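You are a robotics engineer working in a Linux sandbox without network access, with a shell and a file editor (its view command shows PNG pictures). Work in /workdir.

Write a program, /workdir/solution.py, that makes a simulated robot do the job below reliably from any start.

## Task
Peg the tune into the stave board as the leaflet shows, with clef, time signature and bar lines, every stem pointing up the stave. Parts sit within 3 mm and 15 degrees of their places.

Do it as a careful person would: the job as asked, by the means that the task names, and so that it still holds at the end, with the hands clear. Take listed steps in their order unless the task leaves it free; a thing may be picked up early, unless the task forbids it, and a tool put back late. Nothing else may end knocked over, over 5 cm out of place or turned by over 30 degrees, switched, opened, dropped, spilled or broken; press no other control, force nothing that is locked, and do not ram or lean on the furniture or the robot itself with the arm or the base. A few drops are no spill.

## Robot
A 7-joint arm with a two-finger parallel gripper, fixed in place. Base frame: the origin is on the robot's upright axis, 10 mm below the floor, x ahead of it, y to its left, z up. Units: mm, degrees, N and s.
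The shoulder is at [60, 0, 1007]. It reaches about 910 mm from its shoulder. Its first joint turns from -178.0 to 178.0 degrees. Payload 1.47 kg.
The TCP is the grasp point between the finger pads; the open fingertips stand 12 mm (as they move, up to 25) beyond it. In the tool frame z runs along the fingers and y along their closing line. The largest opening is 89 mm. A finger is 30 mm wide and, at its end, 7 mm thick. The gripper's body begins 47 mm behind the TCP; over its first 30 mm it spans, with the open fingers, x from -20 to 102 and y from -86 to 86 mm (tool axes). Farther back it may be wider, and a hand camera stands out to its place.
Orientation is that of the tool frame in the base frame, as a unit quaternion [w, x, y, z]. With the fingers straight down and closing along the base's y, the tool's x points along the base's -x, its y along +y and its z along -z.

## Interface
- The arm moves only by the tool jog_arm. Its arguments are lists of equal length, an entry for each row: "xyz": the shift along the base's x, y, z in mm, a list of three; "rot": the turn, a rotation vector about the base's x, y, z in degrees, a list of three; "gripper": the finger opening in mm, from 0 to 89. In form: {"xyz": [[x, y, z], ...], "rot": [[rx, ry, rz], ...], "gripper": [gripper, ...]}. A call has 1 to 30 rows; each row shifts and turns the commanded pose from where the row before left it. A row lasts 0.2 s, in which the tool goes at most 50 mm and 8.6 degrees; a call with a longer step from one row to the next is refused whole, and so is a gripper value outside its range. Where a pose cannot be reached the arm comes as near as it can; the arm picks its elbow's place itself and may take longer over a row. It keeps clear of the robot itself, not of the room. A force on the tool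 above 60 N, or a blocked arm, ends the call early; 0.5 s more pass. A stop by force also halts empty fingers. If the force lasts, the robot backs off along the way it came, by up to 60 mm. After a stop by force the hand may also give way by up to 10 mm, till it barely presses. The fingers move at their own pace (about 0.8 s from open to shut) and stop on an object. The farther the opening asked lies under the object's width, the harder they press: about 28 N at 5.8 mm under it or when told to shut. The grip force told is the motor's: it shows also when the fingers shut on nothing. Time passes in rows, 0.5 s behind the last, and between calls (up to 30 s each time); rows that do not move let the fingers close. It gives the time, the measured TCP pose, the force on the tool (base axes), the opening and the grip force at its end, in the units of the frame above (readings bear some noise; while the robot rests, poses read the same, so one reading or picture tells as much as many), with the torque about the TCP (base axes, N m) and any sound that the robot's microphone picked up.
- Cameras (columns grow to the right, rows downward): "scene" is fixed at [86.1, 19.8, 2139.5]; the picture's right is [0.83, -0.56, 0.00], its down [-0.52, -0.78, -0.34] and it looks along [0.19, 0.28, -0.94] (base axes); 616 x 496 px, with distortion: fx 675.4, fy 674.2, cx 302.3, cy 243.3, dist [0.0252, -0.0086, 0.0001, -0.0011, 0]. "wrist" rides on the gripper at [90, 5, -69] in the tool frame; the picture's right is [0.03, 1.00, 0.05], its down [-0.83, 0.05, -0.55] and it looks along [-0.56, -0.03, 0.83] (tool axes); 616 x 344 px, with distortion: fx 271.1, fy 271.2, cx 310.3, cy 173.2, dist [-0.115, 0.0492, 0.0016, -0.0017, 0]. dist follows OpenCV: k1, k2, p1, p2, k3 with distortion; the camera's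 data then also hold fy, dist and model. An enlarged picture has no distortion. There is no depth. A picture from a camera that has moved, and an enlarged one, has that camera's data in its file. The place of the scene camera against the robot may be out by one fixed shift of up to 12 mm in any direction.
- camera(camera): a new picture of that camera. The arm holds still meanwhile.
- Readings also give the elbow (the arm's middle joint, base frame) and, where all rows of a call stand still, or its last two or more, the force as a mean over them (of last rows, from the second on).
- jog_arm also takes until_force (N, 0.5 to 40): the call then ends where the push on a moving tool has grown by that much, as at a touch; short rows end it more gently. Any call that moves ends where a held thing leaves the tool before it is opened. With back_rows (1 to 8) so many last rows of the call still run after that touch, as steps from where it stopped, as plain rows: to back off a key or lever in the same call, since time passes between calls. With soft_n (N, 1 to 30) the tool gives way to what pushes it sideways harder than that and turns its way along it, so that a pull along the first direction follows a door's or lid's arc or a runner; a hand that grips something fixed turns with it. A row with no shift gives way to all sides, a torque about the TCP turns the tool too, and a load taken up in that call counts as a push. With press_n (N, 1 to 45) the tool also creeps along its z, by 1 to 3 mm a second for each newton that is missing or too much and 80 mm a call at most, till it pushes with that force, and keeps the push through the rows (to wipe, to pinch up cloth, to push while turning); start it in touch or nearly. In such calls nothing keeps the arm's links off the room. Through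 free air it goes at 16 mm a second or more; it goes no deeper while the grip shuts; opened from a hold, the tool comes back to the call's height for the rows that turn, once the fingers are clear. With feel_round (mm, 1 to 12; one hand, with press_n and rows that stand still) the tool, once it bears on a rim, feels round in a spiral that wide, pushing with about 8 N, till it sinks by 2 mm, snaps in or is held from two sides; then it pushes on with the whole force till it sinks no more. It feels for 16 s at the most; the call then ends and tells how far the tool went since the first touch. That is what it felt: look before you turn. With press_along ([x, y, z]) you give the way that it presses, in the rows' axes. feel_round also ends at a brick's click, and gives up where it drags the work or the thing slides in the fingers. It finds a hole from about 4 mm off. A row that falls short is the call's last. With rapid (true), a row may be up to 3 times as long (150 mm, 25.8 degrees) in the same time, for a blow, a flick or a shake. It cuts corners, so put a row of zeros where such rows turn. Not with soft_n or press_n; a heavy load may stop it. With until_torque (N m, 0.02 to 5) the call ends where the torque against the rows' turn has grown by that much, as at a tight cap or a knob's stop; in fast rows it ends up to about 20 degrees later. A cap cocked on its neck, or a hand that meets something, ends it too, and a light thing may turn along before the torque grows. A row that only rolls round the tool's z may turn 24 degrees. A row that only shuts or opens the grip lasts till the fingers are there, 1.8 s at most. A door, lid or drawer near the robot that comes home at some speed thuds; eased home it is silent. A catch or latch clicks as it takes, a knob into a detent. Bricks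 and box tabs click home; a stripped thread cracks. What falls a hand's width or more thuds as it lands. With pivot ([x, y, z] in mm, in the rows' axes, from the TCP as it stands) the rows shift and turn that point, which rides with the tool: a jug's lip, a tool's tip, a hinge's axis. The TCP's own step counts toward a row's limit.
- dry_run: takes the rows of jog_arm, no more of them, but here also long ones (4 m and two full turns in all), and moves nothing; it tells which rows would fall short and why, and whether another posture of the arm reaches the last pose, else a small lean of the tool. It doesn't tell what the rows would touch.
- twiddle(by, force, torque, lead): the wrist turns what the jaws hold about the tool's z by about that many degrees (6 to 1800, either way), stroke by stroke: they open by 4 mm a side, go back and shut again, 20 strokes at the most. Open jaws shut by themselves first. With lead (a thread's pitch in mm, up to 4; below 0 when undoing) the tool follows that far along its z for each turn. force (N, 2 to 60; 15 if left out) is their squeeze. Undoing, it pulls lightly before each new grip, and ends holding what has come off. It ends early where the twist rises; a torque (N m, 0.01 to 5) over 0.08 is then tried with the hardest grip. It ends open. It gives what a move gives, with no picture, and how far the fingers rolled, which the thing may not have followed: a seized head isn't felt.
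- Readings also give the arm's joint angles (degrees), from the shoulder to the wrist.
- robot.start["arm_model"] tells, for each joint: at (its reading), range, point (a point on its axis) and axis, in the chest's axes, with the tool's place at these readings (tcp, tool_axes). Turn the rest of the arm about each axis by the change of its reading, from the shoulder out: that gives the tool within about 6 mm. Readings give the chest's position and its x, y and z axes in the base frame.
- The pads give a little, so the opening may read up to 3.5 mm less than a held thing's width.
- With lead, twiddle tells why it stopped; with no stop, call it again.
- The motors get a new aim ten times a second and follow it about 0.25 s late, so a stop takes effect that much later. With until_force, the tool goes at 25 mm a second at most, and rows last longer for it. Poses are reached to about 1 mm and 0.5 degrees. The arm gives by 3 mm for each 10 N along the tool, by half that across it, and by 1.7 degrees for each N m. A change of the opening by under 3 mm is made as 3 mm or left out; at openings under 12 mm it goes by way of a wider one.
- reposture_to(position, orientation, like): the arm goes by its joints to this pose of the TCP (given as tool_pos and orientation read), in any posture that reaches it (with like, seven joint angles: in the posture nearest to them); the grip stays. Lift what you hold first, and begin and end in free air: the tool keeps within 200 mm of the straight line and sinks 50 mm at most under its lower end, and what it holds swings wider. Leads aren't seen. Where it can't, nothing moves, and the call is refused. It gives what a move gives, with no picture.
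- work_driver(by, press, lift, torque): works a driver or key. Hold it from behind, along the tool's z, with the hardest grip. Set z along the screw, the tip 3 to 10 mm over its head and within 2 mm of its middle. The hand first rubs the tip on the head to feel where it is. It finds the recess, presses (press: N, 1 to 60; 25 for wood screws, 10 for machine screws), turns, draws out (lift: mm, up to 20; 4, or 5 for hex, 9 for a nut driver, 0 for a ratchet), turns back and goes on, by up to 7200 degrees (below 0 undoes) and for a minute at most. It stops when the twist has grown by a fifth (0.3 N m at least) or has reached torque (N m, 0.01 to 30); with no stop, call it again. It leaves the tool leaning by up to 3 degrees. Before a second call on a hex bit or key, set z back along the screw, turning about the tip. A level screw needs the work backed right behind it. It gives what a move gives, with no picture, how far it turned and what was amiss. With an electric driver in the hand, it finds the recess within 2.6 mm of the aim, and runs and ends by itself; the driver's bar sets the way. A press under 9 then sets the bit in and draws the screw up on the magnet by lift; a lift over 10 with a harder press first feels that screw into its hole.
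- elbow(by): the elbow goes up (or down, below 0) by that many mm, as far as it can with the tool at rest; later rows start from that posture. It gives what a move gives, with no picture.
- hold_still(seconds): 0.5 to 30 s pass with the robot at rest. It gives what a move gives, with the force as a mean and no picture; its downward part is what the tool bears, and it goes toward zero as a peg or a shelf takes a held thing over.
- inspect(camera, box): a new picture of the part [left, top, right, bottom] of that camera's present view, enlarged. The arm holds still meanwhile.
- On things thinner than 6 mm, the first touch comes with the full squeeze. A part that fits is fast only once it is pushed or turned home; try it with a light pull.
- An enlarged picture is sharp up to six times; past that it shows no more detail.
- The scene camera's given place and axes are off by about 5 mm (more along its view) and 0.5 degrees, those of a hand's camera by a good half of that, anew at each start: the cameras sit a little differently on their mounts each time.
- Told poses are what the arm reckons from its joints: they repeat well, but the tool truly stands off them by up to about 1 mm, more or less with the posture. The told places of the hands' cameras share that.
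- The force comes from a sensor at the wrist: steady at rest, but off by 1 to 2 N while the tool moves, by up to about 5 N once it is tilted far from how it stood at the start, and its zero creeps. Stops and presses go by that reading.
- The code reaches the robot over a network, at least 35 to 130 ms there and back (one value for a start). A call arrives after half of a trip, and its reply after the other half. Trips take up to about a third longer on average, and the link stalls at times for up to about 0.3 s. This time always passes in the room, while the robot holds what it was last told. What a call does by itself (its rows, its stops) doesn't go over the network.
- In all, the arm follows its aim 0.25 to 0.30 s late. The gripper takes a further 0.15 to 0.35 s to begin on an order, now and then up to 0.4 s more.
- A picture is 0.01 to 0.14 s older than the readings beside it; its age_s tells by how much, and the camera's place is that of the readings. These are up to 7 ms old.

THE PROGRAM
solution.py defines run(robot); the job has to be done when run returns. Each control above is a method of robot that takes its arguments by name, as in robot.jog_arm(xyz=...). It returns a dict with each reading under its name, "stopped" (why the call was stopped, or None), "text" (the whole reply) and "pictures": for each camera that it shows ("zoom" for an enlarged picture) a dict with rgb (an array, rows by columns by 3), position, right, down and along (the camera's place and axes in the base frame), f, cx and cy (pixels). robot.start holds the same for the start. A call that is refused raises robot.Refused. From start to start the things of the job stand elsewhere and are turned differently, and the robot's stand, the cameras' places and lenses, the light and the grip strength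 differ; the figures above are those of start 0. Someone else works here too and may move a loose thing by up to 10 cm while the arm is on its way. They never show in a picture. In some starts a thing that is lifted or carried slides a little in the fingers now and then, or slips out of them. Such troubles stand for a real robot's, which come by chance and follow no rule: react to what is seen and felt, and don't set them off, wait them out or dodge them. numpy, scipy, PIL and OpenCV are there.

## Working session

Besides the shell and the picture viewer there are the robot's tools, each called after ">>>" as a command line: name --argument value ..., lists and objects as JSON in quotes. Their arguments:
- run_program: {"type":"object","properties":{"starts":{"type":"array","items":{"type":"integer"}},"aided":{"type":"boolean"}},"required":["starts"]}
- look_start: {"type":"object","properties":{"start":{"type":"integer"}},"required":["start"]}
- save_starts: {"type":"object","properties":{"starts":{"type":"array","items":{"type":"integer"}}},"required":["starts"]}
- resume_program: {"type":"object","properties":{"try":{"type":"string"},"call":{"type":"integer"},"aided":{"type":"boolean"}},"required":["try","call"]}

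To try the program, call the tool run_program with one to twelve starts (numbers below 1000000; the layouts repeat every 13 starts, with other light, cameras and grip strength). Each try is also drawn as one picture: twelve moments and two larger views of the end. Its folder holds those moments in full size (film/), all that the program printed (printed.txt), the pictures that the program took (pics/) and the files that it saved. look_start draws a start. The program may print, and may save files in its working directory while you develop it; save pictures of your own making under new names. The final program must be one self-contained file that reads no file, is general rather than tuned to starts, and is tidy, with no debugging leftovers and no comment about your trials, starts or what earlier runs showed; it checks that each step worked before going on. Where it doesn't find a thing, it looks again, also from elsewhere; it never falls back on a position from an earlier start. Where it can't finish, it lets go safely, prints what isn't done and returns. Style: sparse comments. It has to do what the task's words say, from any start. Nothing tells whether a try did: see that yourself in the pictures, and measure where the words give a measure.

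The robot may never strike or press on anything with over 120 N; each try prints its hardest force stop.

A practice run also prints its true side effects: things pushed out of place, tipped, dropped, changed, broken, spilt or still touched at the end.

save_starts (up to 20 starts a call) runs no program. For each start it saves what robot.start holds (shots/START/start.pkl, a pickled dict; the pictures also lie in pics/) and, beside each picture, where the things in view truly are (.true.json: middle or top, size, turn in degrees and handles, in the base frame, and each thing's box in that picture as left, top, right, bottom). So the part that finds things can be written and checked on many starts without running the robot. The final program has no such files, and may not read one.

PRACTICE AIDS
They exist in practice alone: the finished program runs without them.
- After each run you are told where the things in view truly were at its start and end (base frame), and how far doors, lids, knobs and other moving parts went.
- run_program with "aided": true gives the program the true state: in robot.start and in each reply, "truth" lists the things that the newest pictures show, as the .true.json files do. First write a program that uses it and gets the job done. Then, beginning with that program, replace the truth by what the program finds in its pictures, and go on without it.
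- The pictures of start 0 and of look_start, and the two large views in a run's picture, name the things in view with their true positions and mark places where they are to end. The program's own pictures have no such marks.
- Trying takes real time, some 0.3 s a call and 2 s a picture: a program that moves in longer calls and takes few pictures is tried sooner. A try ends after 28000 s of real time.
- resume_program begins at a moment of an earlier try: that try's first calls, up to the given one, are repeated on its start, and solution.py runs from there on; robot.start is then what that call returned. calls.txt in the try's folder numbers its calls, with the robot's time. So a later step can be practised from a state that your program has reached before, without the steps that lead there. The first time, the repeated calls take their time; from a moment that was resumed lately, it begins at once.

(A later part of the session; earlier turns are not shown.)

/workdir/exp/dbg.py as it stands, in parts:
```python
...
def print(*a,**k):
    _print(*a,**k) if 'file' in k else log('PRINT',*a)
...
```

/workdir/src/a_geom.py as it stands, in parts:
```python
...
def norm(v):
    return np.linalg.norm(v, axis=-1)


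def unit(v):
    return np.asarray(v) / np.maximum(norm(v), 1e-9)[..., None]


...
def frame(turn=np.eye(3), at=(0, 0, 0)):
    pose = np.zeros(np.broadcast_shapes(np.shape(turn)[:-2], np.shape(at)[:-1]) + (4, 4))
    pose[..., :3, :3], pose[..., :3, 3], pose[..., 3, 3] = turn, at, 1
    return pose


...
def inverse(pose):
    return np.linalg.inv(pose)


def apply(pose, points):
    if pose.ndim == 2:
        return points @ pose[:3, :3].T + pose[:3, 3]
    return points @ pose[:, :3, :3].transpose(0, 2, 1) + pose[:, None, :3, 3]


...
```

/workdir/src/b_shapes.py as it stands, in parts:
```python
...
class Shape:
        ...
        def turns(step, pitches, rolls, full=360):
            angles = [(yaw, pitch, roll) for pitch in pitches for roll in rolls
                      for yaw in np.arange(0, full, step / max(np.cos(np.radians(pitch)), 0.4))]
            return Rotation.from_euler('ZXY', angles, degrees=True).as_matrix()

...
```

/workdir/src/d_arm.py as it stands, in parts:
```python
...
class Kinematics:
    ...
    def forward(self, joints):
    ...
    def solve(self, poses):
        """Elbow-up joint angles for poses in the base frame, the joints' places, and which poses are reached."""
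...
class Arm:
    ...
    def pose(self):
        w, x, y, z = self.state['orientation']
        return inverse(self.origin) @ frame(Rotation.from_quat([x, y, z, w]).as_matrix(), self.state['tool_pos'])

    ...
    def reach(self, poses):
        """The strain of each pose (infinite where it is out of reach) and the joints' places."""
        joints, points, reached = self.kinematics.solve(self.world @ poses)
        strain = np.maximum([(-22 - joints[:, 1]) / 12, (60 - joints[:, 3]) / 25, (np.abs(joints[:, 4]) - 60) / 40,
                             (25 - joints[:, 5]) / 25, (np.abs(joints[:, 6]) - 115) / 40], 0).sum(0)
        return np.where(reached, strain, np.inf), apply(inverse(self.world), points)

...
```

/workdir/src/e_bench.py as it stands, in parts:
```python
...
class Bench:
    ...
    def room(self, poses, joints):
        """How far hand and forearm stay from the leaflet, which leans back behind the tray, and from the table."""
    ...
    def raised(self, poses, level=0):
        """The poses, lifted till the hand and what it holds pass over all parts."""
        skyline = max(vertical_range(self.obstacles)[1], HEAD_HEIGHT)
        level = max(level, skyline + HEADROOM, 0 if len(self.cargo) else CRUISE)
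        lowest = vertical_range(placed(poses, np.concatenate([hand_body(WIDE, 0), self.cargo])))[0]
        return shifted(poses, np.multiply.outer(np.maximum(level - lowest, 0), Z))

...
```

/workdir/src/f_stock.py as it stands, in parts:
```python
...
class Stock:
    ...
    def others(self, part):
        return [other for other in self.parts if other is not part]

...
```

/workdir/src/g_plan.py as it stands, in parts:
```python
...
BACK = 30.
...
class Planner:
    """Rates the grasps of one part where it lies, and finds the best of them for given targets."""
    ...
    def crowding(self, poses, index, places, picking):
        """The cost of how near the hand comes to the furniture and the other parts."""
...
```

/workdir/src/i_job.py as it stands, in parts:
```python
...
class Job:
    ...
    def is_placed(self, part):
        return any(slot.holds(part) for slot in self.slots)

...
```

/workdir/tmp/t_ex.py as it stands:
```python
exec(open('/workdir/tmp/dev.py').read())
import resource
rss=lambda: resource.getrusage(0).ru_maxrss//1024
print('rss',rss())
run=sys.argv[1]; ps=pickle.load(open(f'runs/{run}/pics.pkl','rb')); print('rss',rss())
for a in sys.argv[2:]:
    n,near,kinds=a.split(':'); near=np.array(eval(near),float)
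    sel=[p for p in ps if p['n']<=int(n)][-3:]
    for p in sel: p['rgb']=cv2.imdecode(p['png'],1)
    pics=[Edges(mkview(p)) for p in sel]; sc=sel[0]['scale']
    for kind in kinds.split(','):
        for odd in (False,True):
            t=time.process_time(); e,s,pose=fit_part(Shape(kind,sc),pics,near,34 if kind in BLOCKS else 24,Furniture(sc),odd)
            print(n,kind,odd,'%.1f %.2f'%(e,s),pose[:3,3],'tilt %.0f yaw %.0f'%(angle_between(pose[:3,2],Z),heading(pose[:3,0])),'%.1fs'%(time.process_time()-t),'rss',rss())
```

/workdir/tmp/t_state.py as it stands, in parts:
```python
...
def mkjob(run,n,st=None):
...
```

```bash
cd /workdir && cat > tmp/t_far.py <<'EOF'
exec(open('/workdir/tmp/t_state.py').read().split("if __name")[0])
j=mkjob(sys.argv[1],int(sys.argv[2])); b=j.bench; K=b.arm.kinematics
p=[p for p in j.stock.parts if not j.is_placed(p)][0]
G=j.grips[p.shape.kind]; print(norm(apply(b.arm.world,p.middle)[:2]-(60,0)))
for lo in (40,30,24):
    K.low[3]=lo
    for daring in (8,):
        pl=Planner(b,p,G,j.stock.others(p),daring)
        ok=np.flatnonzero(np.isfinite(pl.merits.max(1)))
        print(lo,daring,len(pl.index),len(ok))
        for k in ok[np.argsort(-pl.merits.max(1)[ok])][:5]:
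            R=p.pose[:3,:3]@G.turns[pl.index[k]]; print('   w%.1f'%G.widths[pl.index[k]],R[:,2],R[:,1],'%.1f'%pl.merits[k].max())
S=apply(inverse(b.arm.world),K.points[1])
rad=unit((p.middle-S)*(1,1,0)); print(rad)
R=p.pose[:3,:3]@G.turns[pl.index]
for k in np.argsort(-R[:,:,2]@rad)[:14]:
    i=pl.index[k]; m=G.merits[i]-pl.crowding(p.pose,[i],G.places[[i]],True)[0]; T=(p.pose@frame(G.turns[i],G.places[i,m.argmax()]))[None]; T=np.concatenate([T,b.raised(T@frame(at=-BACK*Z))])
    q,P,r=K.solve(b.arm.world@T); s,jt=b.arm.reach(T)
    print('w%.1f'%G.widths[i],R[k,:,2],R[k,:,1],'%.2f'%(R[k,:,2]@rad),'m%.1f'%m.max(),q[0].round(),r,b.room(T,jt).round(),norm(K.forward(q)[0][:,:3,3]-(b.arm.world@T)[:,:3,3]))
EOF
python3 tmp/t_far.py 018_start17 659; python3 tmp/t_geo.py 018_start59 | cut -c1-200; python3 tmp/t_ex.py 018_start59 '163:(382,-146,-12):half,whole'
```

```text
861.7131232754126
40 8 371 0
30 8 371 0
24 8 371 1
   w26.8 [-0.1  0.8 -0.6] [0.96 0.23 0.15] -7.9
[-0.57  0.82 -0.  ]
w26.8 [-0.1  0.8 -0.6] [0.96 0.23 0.15] 0.71 m-5.9 [ 78.  88.  -6.  29. -54.  26.  66.] [ True  True] [ 57. 150.] [0. 0.]
w27.8 [ 0.13  0.9  -0.41] [ 0.99 -0.1   0.08] 0.67 m-8.8 [ 84.  89.  -6.  28. -74.  45.  99.] [False  True] [-122.  100.] [16.91  0.  ]
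w26.8 [-0.08  0.74 -0.66] [0.96 0.23 0.15] 0.66 m-5.9 [ 78.  93.  -6.  24. -39.  33.  51.] [False  True] [ 29. 155.] [59.62  0.  ]
w27.8 [ 0.13  0.87 -0.48] [ 0.99 -0.1   0.08] 0.64 m-9.1 [ 82. 102.  -6.  24. -59.  48.  82.] [False  True] [ 54. 121.] [188.04   0.  ]
w22.6 [-0.26  0.59 -0.76] [0.76 0.61 0.21] 0.63 m-7.9 [ 75.  92.  -3.  24. -11.  29.   3.] [False  True] [ 41. 142.] [49.66  0.  ]
w27.8 [ 0.13  0.82 -0.56] [ 0.99 -0.1   0.08] 0.60 m-9.3 [ 82. 102.  -7.  24. -51.  49.  75.] [False  True] [ 51. 140.] [208.86   0.  ]
w26.8 [-0.05  0.69 -0.72] [0.96 0.23 0.15] 0.60 m-5.9 [ 78.  94.  -8.  24. -29.  39.  43.] [False  True] [ 14. 141.] [106.17   0.  ]
w22.6 [-0.21  0.54 -0.81] [0.76 0.61 0.21] 0.57 m-6.1 [ 76.  93.  -4.  24. -10.  38.   2.] [False  True] [ 32. 131.] [99.5  0. ]
w26.8 [-0.03  0.62 -0.78] [0.96 0.23 0.15] 0.53 m-5.9 [ 79.  93.  -8.  24. -22.  45.  38.] [False False] [-13. 126.] [113.38  38.46]
w26.8 [-0.03  0.62 -0.78] [-0.96 -0.23 -0.15] 0.53 m-6.0 [  79.   93.   -8.   24.  -22.   45. -142.] [False False] [-13. 148.] [113.56  37.64]
w22.6 [-0.15  0.49 -0.86] [0.76 0.61 0.21] 0.49 m-5.8 [76. 94. -5. 24. -8. 46.  1.] [False False] [ 26. 120.] [140.59  53.18]
w22.6 [-0.15  0.49 -0.86] [-0.76 -0.61 -0.21] 0.49 m-5.8 [ 76.  93.  -8.  24.  -3.  45. 167.] [False False] [ 28. 133.] [137.67  53.78]
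w27.8 [ 0.36  0.82 -0.45] [ 0.92 -0.24  0.29] 0.47 m-7.7 [ 86. 108.  -8.  24. -56.  68.  70.] [False False] [-93.  21.] [302.2  239.72]
w26.8 [-0.    0.56 -0.83] [-0.96 -0.23 -0.15] 0.46 m-5.9 [  78.   94.   -8.   24.  -17.   52. -147.] [False False] [ -8. 118.] [160.9  111.56]
018_start59 scale 0.9324077181509561 mount [ 0.61 -1.62  5.68] [-0.32  0.07  0.05] world [459.75 498.91 740.88] -48.43111934025418
71 ba [-304.  -19.   -7.] [-0.03 -0.43] 0.74>0.77 | [0.03 0.16] 0.86>0.86 | [-0.01  0.01] 0.87>0.87
77 ba [-269.  -19.   -8.] [-0.28 -0.18] 0.61>0.67 | [0.05 0.18] 0.85>0.86 | [ 0.04 -0.03] 0.86>0.87
84 cl [289. -18.  -8.] [-0.27 -0.08] 0.80>0.89 | [-0.17  0.11] 0.84>0.86 | [0.07 0.08] 0.83>0.85
90 ba [340. -18.  -8.] [ 0.19 -0.07] 0.61>0.66 | [-0.   -0.01] 0.84>0.84 | [-0.16 -0.37] 0.68>0.73
102 ti [-397. -137.  -14.] [-0.34 -0.01] 0.85>0.91 | [-0.11  0.1 ] 0.85>0.88 | [0.31 0.06] 0.86>0.91
114 qu [-392.    1.  -19.] [-0.09  0.02] 0.61>0.62 | [0.22 0.03] 0.66>0.65 | [ 0.01 -0.05] 0.80>0.80
128 qu [ 267. -225.  -16.] [-0.    0.24] 0.60>0.61 | [-0.13 -0.11] 0.62>0.64 | [0.06 0.23] 0.55>0.58
139 qu [-169. -111.  -10.] [ 0.26 -0.53] 0.65>0.74 | [-0.03  0.1 ] 0.76>0.77 | [-0.26 -0.68] 0.57>0.55
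145 ha [  10. -218.  -10.] [-0.16  0.16] 0.73>0.76 | [0.51 0.24] 0.51>0.71 | [-0.14  0.  ] 0.67>0.69
157 qu [-117.  -86.  -10.] [-0.27  0.31] 0.67>0.71 | [0.05 0.6 ] 0.56>0.62 | [ 0.07 -0.13] 0.68>0.69
163 wh [ 376. -142.  -17.] [-0.15  0.06] 0.70>0.73 | [-0.09  0.17] 0.59>0.62 | [ 0.13 -0.02] 0.71>0.72
169 qu [ -99. -224.   -9.] [-0.23 -0.03] 0.59>0.62 | [-0.54  0.27] 0.61>0.70 | [-0.08 -0.08] 0.77>0.77
175 qu [ 379. -235.  -19.] [-0.35  0.09] 0.70>0.74 | [-0.09  0.15] 0.77>0.78 | [ 0.2  -0.07] 0.69>0.70
181 wh [-394.  -51.  -18.] [ 0.01 -0.01] 0.77>0.77 | [-0.05 -0.  ] 0.73>0.73 | [ 0.03 -0.02] 0.81>0.82
rss 98
rss 174
163 half False 28.8 0.70 [ 376.12 -141.76  -16.68] tilt 98 yaw 164 1.1s rss 257
163 half True 28.7 0.70 [ 376.12 -141.76  -16.68] tilt 98 yaw 164 1.3s rss 257
163 whole False 18.2 0.69 [ 376.23 -141.73  -16.73] tilt 97 yaw 130 0.2s rss 257
163 whole True 18.2 0.69 [ 376.23 -141.73  -16.73] tilt 97 yaw 130 0.2s rss 257
```

```bash
cd /workdir && ls && wc -l src/*.py && cat mk.sh && cat src/a_geom.py src/b_shapes.py
```

```text
exp
mk.sh
pics
runs
shots
solution.py
src
start0
tmp
   212 src/a_geom.py
   171 src/b_shapes.py
   210 src/c_fit.py
    55 src/c_leaflet.py
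   138 src/c_tray.py
   232 src/d_arm.py
   213 src/e_bench.py
   170 src/f_stock.py
   238 src/g_plan.py
   141 src/h_hand.py
   166 src/i_job.py
  1946 total
cd /workdir; cat src/*.py exp/rec.py exp/dbg.py > solution.py; python3 tmp/lint.py solution.py
"""Pegs the leaflet's tune into the stave board.

The working frame rides on the tray: its origin is in the middle of the board's top as first seen, with x along the
stave and y up the stave. Poses are 4x4 matrices, lengths are mm and angles degrees.
"""
import contextlib
import copy
import itertools
from collections import Counter

import cv2
import numpy as np
from scipy import ndimage
from scipy.optimize import least_squares, minimize
from scipy.spatial.transform import Rotation

# The kit's shape at nominal size. Its true size, place and height are measured at run time.
COLUMNS = [('clef', -240.5), ('time', -208.5), ('note', -172.5), ('note', -140.5), ('note', -108.5),
           ('note', -76.5), ('bar', -48.5), ('note', -20.5), ('note', 11.5), ('bar', 39.5), ('note', 67.5),
           ('note', 99.5), ('note', 131.5), ('note', 163.5), ('bar', 191.5), ('note', 219.5)]
PITCH_ROWS = np.arange(-55., 16, 10)
PAIR_ROWS = np.array([-25., 35])
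DOTS = np.array([(x, y, 0) for kind, x in COLUMNS for y in (PITCH_ROWS if kind == 'note' else PAIR_ROWS)])
RACK_TOP, MAT_TOP, TABLE_TOP = -8.5, -20.5, -29.3
RACK_HOLES = np.array([(62 * k - 0.5, -189.7, RACK_TOP) for k in range(-5, 6)])
HOLDERS = np.array([(x, -20, RACK_TOP) for x in (-365, -325, -288, 310, 365)])
FURNITURE = [('rim', (-400, -240, TABLE_TOP), (400, 100, MAT_TOP - 0.8)),
             ('mat', (-397, -237, TABLE_TOP), (397, 97, MAT_TOP)),
             ('wood', (-350, -205, MAT_TOP), (350, -134.7, RACK_TOP)),
             *[('wood', (x - 12, -70, MAT_TOP), (x + 12, 30, RACK_TOP)) for x in HOLDERS[:, 0]],
             ('board', (-262, -75, MAT_TOP), (262, 75, 0))]

X, Y, Z = np.eye(3)
DOWN = np.diag([1., -1, -1])
NO_BOXES = np.zeros((0, 4, 3))


class Trouble(Exception):
    """A step did not work."""


# ---------------------------------------------------------------- geometry

def rot(vector):
    return Rotation.from_rotvec(vector, degrees=True).as_matrix()


def rotvec(matrix):
    return Rotation.from_matrix(matrix).as_rotvec(degrees=True)


def norm(v):
    return np.linalg.norm(v, axis=-1)


def unit(v):
    return np.asarray(v) / np.maximum(norm(v), 1e-9)[..., None]


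def heading(v):
    return np.degrees(np.arctan2(v[..., 1], v[..., 0]))


def wrap(angle, period=360):
    return (angle + period / 2) % period - period / 2


def direction(azimuth, zenith=90):
    a, z = np.radians([azimuth, zenith])
    return np.array([np.cos(a) * np.sin(z), np.sin(a) * np.sin(z), np.cos(z)])


def angle_between(a, b):
    return np.degrees(np.arccos(np.clip((unit(a) * unit(b)).sum(-1), -1, 1)))


def frame(turn=np.eye(3), at=(0, 0, 0)):
    pose = np.zeros(np.broadcast_shapes(np.shape(turn)[:-2], np.shape(at)[:-1]) + (4, 4))
    pose[..., :3, :3], pose[..., :3, 3], pose[..., 3, 3] = turn, at, 1
    return pose


def shifted(pose, by):
    return frame(pose[..., :3, :3], pose[..., :3, 3] + by)


def inverse(pose):
    return np.linalg.inv(pose)


def apply(pose, points):
    if pose.ndim == 2:
        return points @ pose[:3, :3].T + pose[:3, 3]
    return points @ pose[:, :3, :3].transpose(0, 2, 1) + pose[:, None, :3, 3]


def spans(boxes):
    """Turns boxes given by two corners into boxes given by a centre and three half edges."""
    low, high = np.split(np.asarray(boxes, float), 2, -2)
    return np.concatenate([(low + high) / 2, (high - low) / 2 * np.eye(3)], -2)


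def placed(pose, boxes):
    boxes = boxes @ np.swapaxes(pose[..., None, :3, :3], -1, -2)
    boxes[..., 0, :] += pose[..., None, :3, 3]
    return boxes


def vertical_range(boxes):
    centres, extents = boxes[..., 0, 2], np.abs(boxes[..., 1:, 2]).sum(-1)
    return (centres - extents).min(-1), (centres + extents).max(-1)


def clearance(bodies, shifts, obstacles, enough):
    """The gap, up to `enough`, between the obstacles and each body of boxes at each of its shifts."""
    gaps = np.full(shifts.shape[:2], enough, np.float32)
    low, high = shifts.min(1, keepdims=True), shifts.max(1, keepdims=True)
    centres, extents = bodies[:, :, 0] + (low + high) / 2, np.abs(bodies[:, :, 1:]).sum(2) + (high - low) / 2
    first, second = np.triu_indices(6, 1)
    for obstacle in obstacles:
        apart = (np.abs(centres - obstacle[0]) - extents - np.abs(obstacle[1:]).sum(0)).max(2)
        for box in np.flatnonzero((apart < enough).any(0)):
            near = np.flatnonzero(apart[:, box] < enough)
            edges = np.concatenate([bodies[near, box, 1:], np.broadcast_to(obstacle[1:], (len(near), 3, 3))], 1)
            axes = unit(np.cross(edges[:, first], edges[:, second]) + 1e-6 * Z).astype(np.float32)
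            offsets = (shifts[near] + bodies[near, box, :1] - obstacle[0]).astype(np.float32)
            radii = np.abs(axes @ edges.transpose(0, 2, 1)).sum(2, keepdims=True, dtype=np.float32)
            gaps[near] = np.minimum(gaps[near], (np.abs(axes @ offsets.transpose(0, 2, 1)) - radii).max(1))
    return gaps


def grid(xs, ys, z):
    x, y = np.meshgrid(xs, ys)
    return np.stack([x, y, z + 0. * x], -1)


def blur(image, sigma):
    return cv2.GaussianBlur(np.asarray(image, np.float32), (0, 0), sigma)


def disc(radius):
    return cv2.getStructuringElement(cv2.MORPH_ELLIPSE, (2 * int(radius) + 1,) * 2)


def sample(image, pixels):
    """Interpolates an image at an array of pixel positions of any shape."""
    flat = np.nan_to_num(pixels.reshape(-1, 2)).clip(-9, 9999).astype(np.float32)
    padded = np.concatenate([flat, np.zeros((-len(flat) % 512 or 512, 2), np.float32)]).reshape(-1, 512, 2)
    values = cv2.remap(image, padded, None, cv2.INTER_LINEAR, borderMode=cv2.BORDER_REPLICATE)
    return values.reshape((-1,) + image.shape[2:])[:len(flat)].reshape(pixels.shape[:-1] + image.shape[2:])


def correlation(a, b):
    a, b = a - a.mean(), b - b.mean()
    return float((a * b).sum() / np.sqrt((a * a).sum() * (b * b).sum() + 1e-9))


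class View:
    """A picture with its camera; `world` is the working frame and `mount` the camera's mounting error."""

    def __init__(self, picture, world=np.eye(4), mount=np.eye(4)):
        self.rgb = np.asarray(picture['rgb'], np.float32)
        self.size = np.array(self.rgb.shape[1::-1])
        axes = np.column_stack([picture[key] for key in ('right', 'down', 'along')])
        self.told = frame(rot(rotvec(axes)), picture['position'])
        self.pose = inverse(world) @ self.told @ mount
        self.focal = np.array([picture['f'], picture.get('fy', picture['f'])])
        self.centre = np.array([picture['cx'], picture['cy']])
        self.dist = picture.get('dist')
        self.clear = np.ones(self.rgb.shape[:2], np.uint8)
        self.log = np.log(self.rgb + 10)
        self.grey = self.log.mean(2)

    @property
    def eye(self):
        return self.pose[:3, 3]

    def project(self, points):
        local = (points - self.eye) @ self.pose[:3, :3]
        xy = local[..., :2] / np.maximum(local[..., 2:], 1)
        if self.dist is not None:
            k1, k2, p1, p2, k3 = self.dist
            x, y = xy[..., 0], xy[..., 1]
            r = np.minimum(x * x + y * y, 3)
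            radial = 1 + r * (k1 + r * (k2 + r * k3))
            xy = np.stack([x * radial + 2 * p1 * x * y + p2 * (r + 2 * x * x),
                           y * radial + 2 * p2 * x * y + p1 * (r + 2 * y * y)], -1)
        return xy * self.focal + self.centre

    def rays(self, pixels):
        xy = (np.asarray(pixels, float) - self.centre) / self.focal
        if self.dist is not None:
            xy = cv2.undistortPoints(xy.reshape(-1, 1, 2), np.eye(3), np.array(self.dist)).reshape(xy.shape)
        return np.concatenate([xy, np.ones_like(xy[..., :1])], -1) @ self.pose[:3, :3].T

    def on_level(self, pixels, z):
        rays = self.rays(pixels)
        return self.eye + rays * ((z - self.eye[2]) / np.minimum(rays[..., 2:], -0.05))

    def shows(self, pixels, margin=2):
        inside = ((pixels >= margin) & (pixels <= self.size - 1 - margin)).all(-1)
        return inside & (sample(self.clear, pixels) > 0)

    def without(self, bodies):
        """A copy of the view in which convex bodies, given by their corners, are masked out."""
        view = copy.copy(self)
        view.clear = self.clear.copy()
        for corners in bodies:
            if ((corners - self.eye) @ self.pose[:3, 2]).min() > 1:
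                outline = cv2.convexHull(self.project(corners).clip(-2e4, 2e4).astype(np.int32))
                cv2.fillConvexPoly(view.clear, outline, 0)
        return view


# ---------------------------------------------------------------- the parts' shapes

PEG, PEG_RADIUS = 10., 2.8
HEAD_RADII, HEAD_SLANT, HEAD_HEIGHT = np.array([9.5, 7.3]), 20., 15.9
RING_DEPTH, HOLLOW_RADII = 2.4, np.array([7.2, 4.7])
STEM = ((6.1, 0, 0), (9.1, 48, 3))
BLOCKS = {'clef': (32.4, 110, 14), 'time': (22, 80, 14), 'bar': (5, 81.6, 16)}
FOUR = np.array([(0.6, 2.7), (0.6, 7.9), (-8.7, 7.9), (-8.7, 13), (-2.8, 34.2), (6.8, 34.2), (6.8, 12.8), (8.6, 12.8),
                 (8.6, 7.9), (6.8, 7.9), (6.8, 2.7)])
TREBLE = np.array([(-3.4, -54), (-9, -48.8), (-8.8, -43.2), (-5.6, -40.6), (-1.4, -43), (0.2, -40.4), (0, -35),
                   (-5, -34.4), (-9.4, -32.2), (-13.4, -28), (-16, -23), (-16, -15), (-12, -4.2), (-4.4, 8.4),
                   (-5.8, 28.2), (-4.2, 42.6), (0.2, 52.6), (3.4, 54.4), (6.4, 52.4), (10.2, 45.8), (11.9, 33),
                   (8.6, 18), (3.4, 7.6), (4.6, -8.6), (10, -12), (13.4, -18.2), (13.8, -21.8), (11.6, -28.4),
                   (7.2, -32.6), (7.6, -40.4), (4.8, -50.6)])
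GLYPHS = {'time': [FOUR, FOUR - (0, 36.6)], 'clef': [TREBLE]}
BEVEL = 0.2
STEMMED, RINGED = ('quarter', 'half'), ('half', 'whole')
NOTES = STEMMED + ('whole',)
UNIT_BOX = np.array([(-0.5, -0.5, 0), (0.5, 0.5, 1)])


def edge_points(lines):
    """Points along lines given as (start, run, one face, other face), each with its line's direction and faces."""
    return np.array([(start + run * (k + 0.5) / count, unit(run), one, other) for start, run, one, other in lines
                     for count in [max(round(norm(run) / 2.2), 1)] for k in range(count)]).reshape(-1, 4, 3)


class Prism:
    """A convex upright prism, with points along its edges and on its faces."""

    def __init__(self, outline, bottom, top, tone):
        self.tone = tone
        corners = np.column_stack([outline, np.zeros(len(outline))])
        sides = np.roll(corners, -1, 0) - corners
        outward = unit(np.cross(sides, Z))
        self.vertices = np.concatenate([corners + bottom * Z, corners + top * Z])
        self.normals = np.concatenate([outward, [-Z, Z]])
        self.offsets = np.concatenate([(outward * corners).sum(1), [-bottom, top]])
        lines = []
        for corner, side, face, previous in zip(corners, sides, outward, np.roll(outward, 1, 0)):
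            lines += [(corner + bottom * Z, side, face, -Z), (corner + top * Z, side, face, Z),
                      (corner + bottom * Z, (top - bottom) * Z, face, previous)]
        self.edges = edge_points(lines)

    def blocks(self, points, eye):
        """Whether the prism lies between the points and the eye."""
        room = self.offsets - 0.15 - points @ self.normals.T
        rate = (eye - points) @ self.normals.T
        crossing = room / np.where(np.abs(rate) < 1e-9, 1e-9, rate)
        return np.where(rate < 0, crossing, 0).max(1) < np.where(rate >= 0, crossing, 1).min(1)


def oval(radii, centre=(0, 0), slant=0, count=24):
    angles = np.arange(count) * 2 * np.pi / count
    return np.column_stack([np.cos(angles), np.sin(angles)]) * radii @ rot(slant * Z)[:2, :2].T + centre


def cuboid(low, high, tone):
    return Prism([(low[0], low[1]), (high[0], low[1]), (high[0], high[1]), (low[0], high[1])], low[2], high[2], tone)


class Shape:
    """A part: z up, y along its stem or its length, the origin in the middle of the face that carries the pegs."""

    def __init__(self, kind, scale):
        self.kind, self.scale = kind, scale
        if kind in NOTES:
            self.size = np.array([*2 * HEAD_RADII, HEAD_HEIGHT]) * scale
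            self.pegs = np.zeros((1, 3))
            self.solids = [Prism(oval(HEAD_RADII * scale, slant=HEAD_SLANT), 0, self.size[2],
                                 'black' if kind == 'quarter' else 'white')]
            steps = np.array([(1, 0.4, 1), (0.78, 0.78, 1), (0.4, 1, 1)]) * self.size
            self.body = placed(frame(rot(HEAD_SLANT * Z)), spans(steps[:, None] * UNIT_BOX))
            if kind in STEMMED:
                self.solids.append(cuboid(*np.array(STEM) * scale, 'black'))
        else:
            self.size = np.array(BLOCKS[kind]) * scale
            self.pegs = np.outer(PAIR_ROWS - PAIR_ROWS.mean(), Y) * scale
            self.solids = [cuboid(*self.size * UNIT_BOX, 'black' if kind == 'bar' else 'white')]
            self.body = spans([self.size * UNIT_BOX])
        self.peg_length = PEG * scale
        self.solids += [Prism(oval(PEG_RADIUS * scale, peg[:2], count=12), -self.peg_length, 0, 'wood')
                        for peg in self.pegs]
        self.limbs = spans([(solid.vertices.min(0), solid.vertices.max(0)) for solid in self.solids[1:]])
        self.boxes = np.concatenate([self.body, self.limbs])
        self.middle = self.size[2] / 2 * Z
        self.vertices = np.concatenate([solid.vertices for solid in self.solids])
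        edges = [solid.edges for solid in self.solids] + [self.painted_edges()]
        self.points, self.tangents, *self.faces = np.concatenate(edges).transpose(1, 0, 2)
        self.owner = np.repeat(np.arange(len(edges)), [len(group) for group in edges])
        self.painted, self.owner = self.owner == len(self.solids), self.owner % len(self.solids)
        self.sharp = (self.faces[0] * self.faces[1]).sum(1) < 0.5
        # A bar's long edges look like the furniture's, so its ends and pegs tell more.
        self.telling = (kind != 'bar') | (self.owner > 0) | (np.abs(self.tangents[:, 1]) < 0.5)
        self.points = self.points - BEVEL * sum(self.faces) * self.sharp[:, None]

    def head_oval(self, radii, depth):
        """Points round the head, `depth` under its top."""
        return np.insert(oval(radii, slant=HEAD_SLANT), 2, HEAD_HEIGHT - depth, 1) * self.scale

    def painted_edges(self):
        """The borders of a block's print, or of the black ring that caps a white note."""
        loops = [(np.insert(glyph * self.scale, 2, self.size[2], 1), True) for glyph in GLYPHS.get(self.kind, [])]
        if self.kind in RINGED:
            loops = [(self.head_oval(HOLLOW_RADII, 0), True), (self.head_oval(HEAD_RADII, RING_DEPTH), False)]
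        return edge_points((corner, side, *[Z if on_top else unit(np.cross(side, Z))] * 2)
                           for loop, on_top in loops for corner, side in zip(loop, np.roll(loop, -1, 0) - loop))

    def outline(self, eyes):
        """Which edge points stand out, and which lie on a mere crease, for eyes in the part's frame."""
        one, other = [(eyes @ face.T - (self.points * face).sum(1)) / norm(eyes)[..., None] for face in self.faces]
        return (one * other < 0) | (one > 0.2) & self.painted, (one > 0) & (other > 0) & self.sharp

    def resting_turns(self, unusual=False):
        """The ways in which the part may lie."""
        def turns(step, pitches, rolls, full=360):
            angles = [(yaw, pitch, roll) for pitch in pitches for roll in rolls
                      for yaw in np.arange(0, full, step / max(np.cos(np.radians(pitch)), 0.4))]
            return Rotation.from_euler('ZXY', angles, degrees=True).as_matrix()

        if self.kind == 'whole':
            return np.concatenate([turns(15, [0], [0, 180], 180), turns(10, [0], [60, 90, 110]),
                                   turns(10, [0], [60, 90, 110]) @ rot(70 * Z)])
        if self.kind in BLOCKS:
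            rolls = range(0, 360, 20) if unusual else (0, -25, 25, -90, 90, 180)
            return turns(4, (-16, -8, 0, 8, 16), rolls, 360 if self.kind in GLYPHS else 180)
        if unusual:
            return turns(5, range(-45, 80, 8), (-150, -120, -60, -30, 0, 30, 60, 120, 150, 180))
        return np.concatenate([turns(5, range(-35, 90, 6), (-93, 93)), turns(5, (-18, -11, -4, 3), (0, -12, 12)),
                               turns(5, (-10, 0, 10), [180])])


class Furniture:
    """The table, the tray and the stave board at their true size."""

    def __init__(self, scale, board=np.eye(4)):
        table = ((-2000, -2000, -500), (2000, 2000, TABLE_TOP))
        self.corners = np.array([table] + [box for _, *box in FURNITURE]) * scale
        self.corners[-1] += board[:3, 3]
        self.boxes = spans(self.corners)
        pairs = np.array([(x, PAIR_ROWS.mean(), 0) for kind, x in COLUMNS if kind != 'note'])
        self.seats = np.concatenate([HOLDERS * scale, apply(board, pairs * scale)])
        self.dots = apply(board, DOTS * scale)
        spare = np.concatenate([RACK_HOLES, *(HOLDERS + y * Y for y in PAIR_ROWS - PAIR_ROWS.mean())])
        self.holes = np.concatenate([self.dots, spare * scale])

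    def distance(self, points):
        """Signed distance from points to the furniture, with its holes taken as filled."""
        out = np.maximum(self.corners[:, 0] - points[:, None], points[:, None] - self.corners[:, 1])
        return out.max(2).min(1)

    def floor(self, point):
        below = ((self.corners[:, 0] < point) & (point < self.corners[:, 1]))[:, :2].all(1)
        return self.corners[below, 1, 2].max()

    def hides(self, points, eye):
        crossings = (self.corners - points[:, None, None]) / (eye - points + 1e-9)[:, None, None]
        enters, leaves = crossings.min(2).max(2), crossings.max(2).min(2)
        return ((enters < leaves) & (enters > 0)).any(1)

    def pegged(self, shape, pose):
        """Which edge points of a part belong to a peg that stands in a hole."""
        tips = apply(pose, shape.pegs - shape.peg_length * Z)
        offsets = tips[:, None] - self.holes
        inside = ((norm(offsets[..., :2]) < 3) & (offsets[..., 2] < 0)).any(1) & (pose[2, 2] > 0.8)
        return np.concatenate([np.zeros(len(shape.solids) - len(tips), bool), inside])[shape.owner]

    def gap(self, shape, pose):
        return self.distance(apply(pose, shape.points[~self.pegged(shape, pose)])).min()
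```

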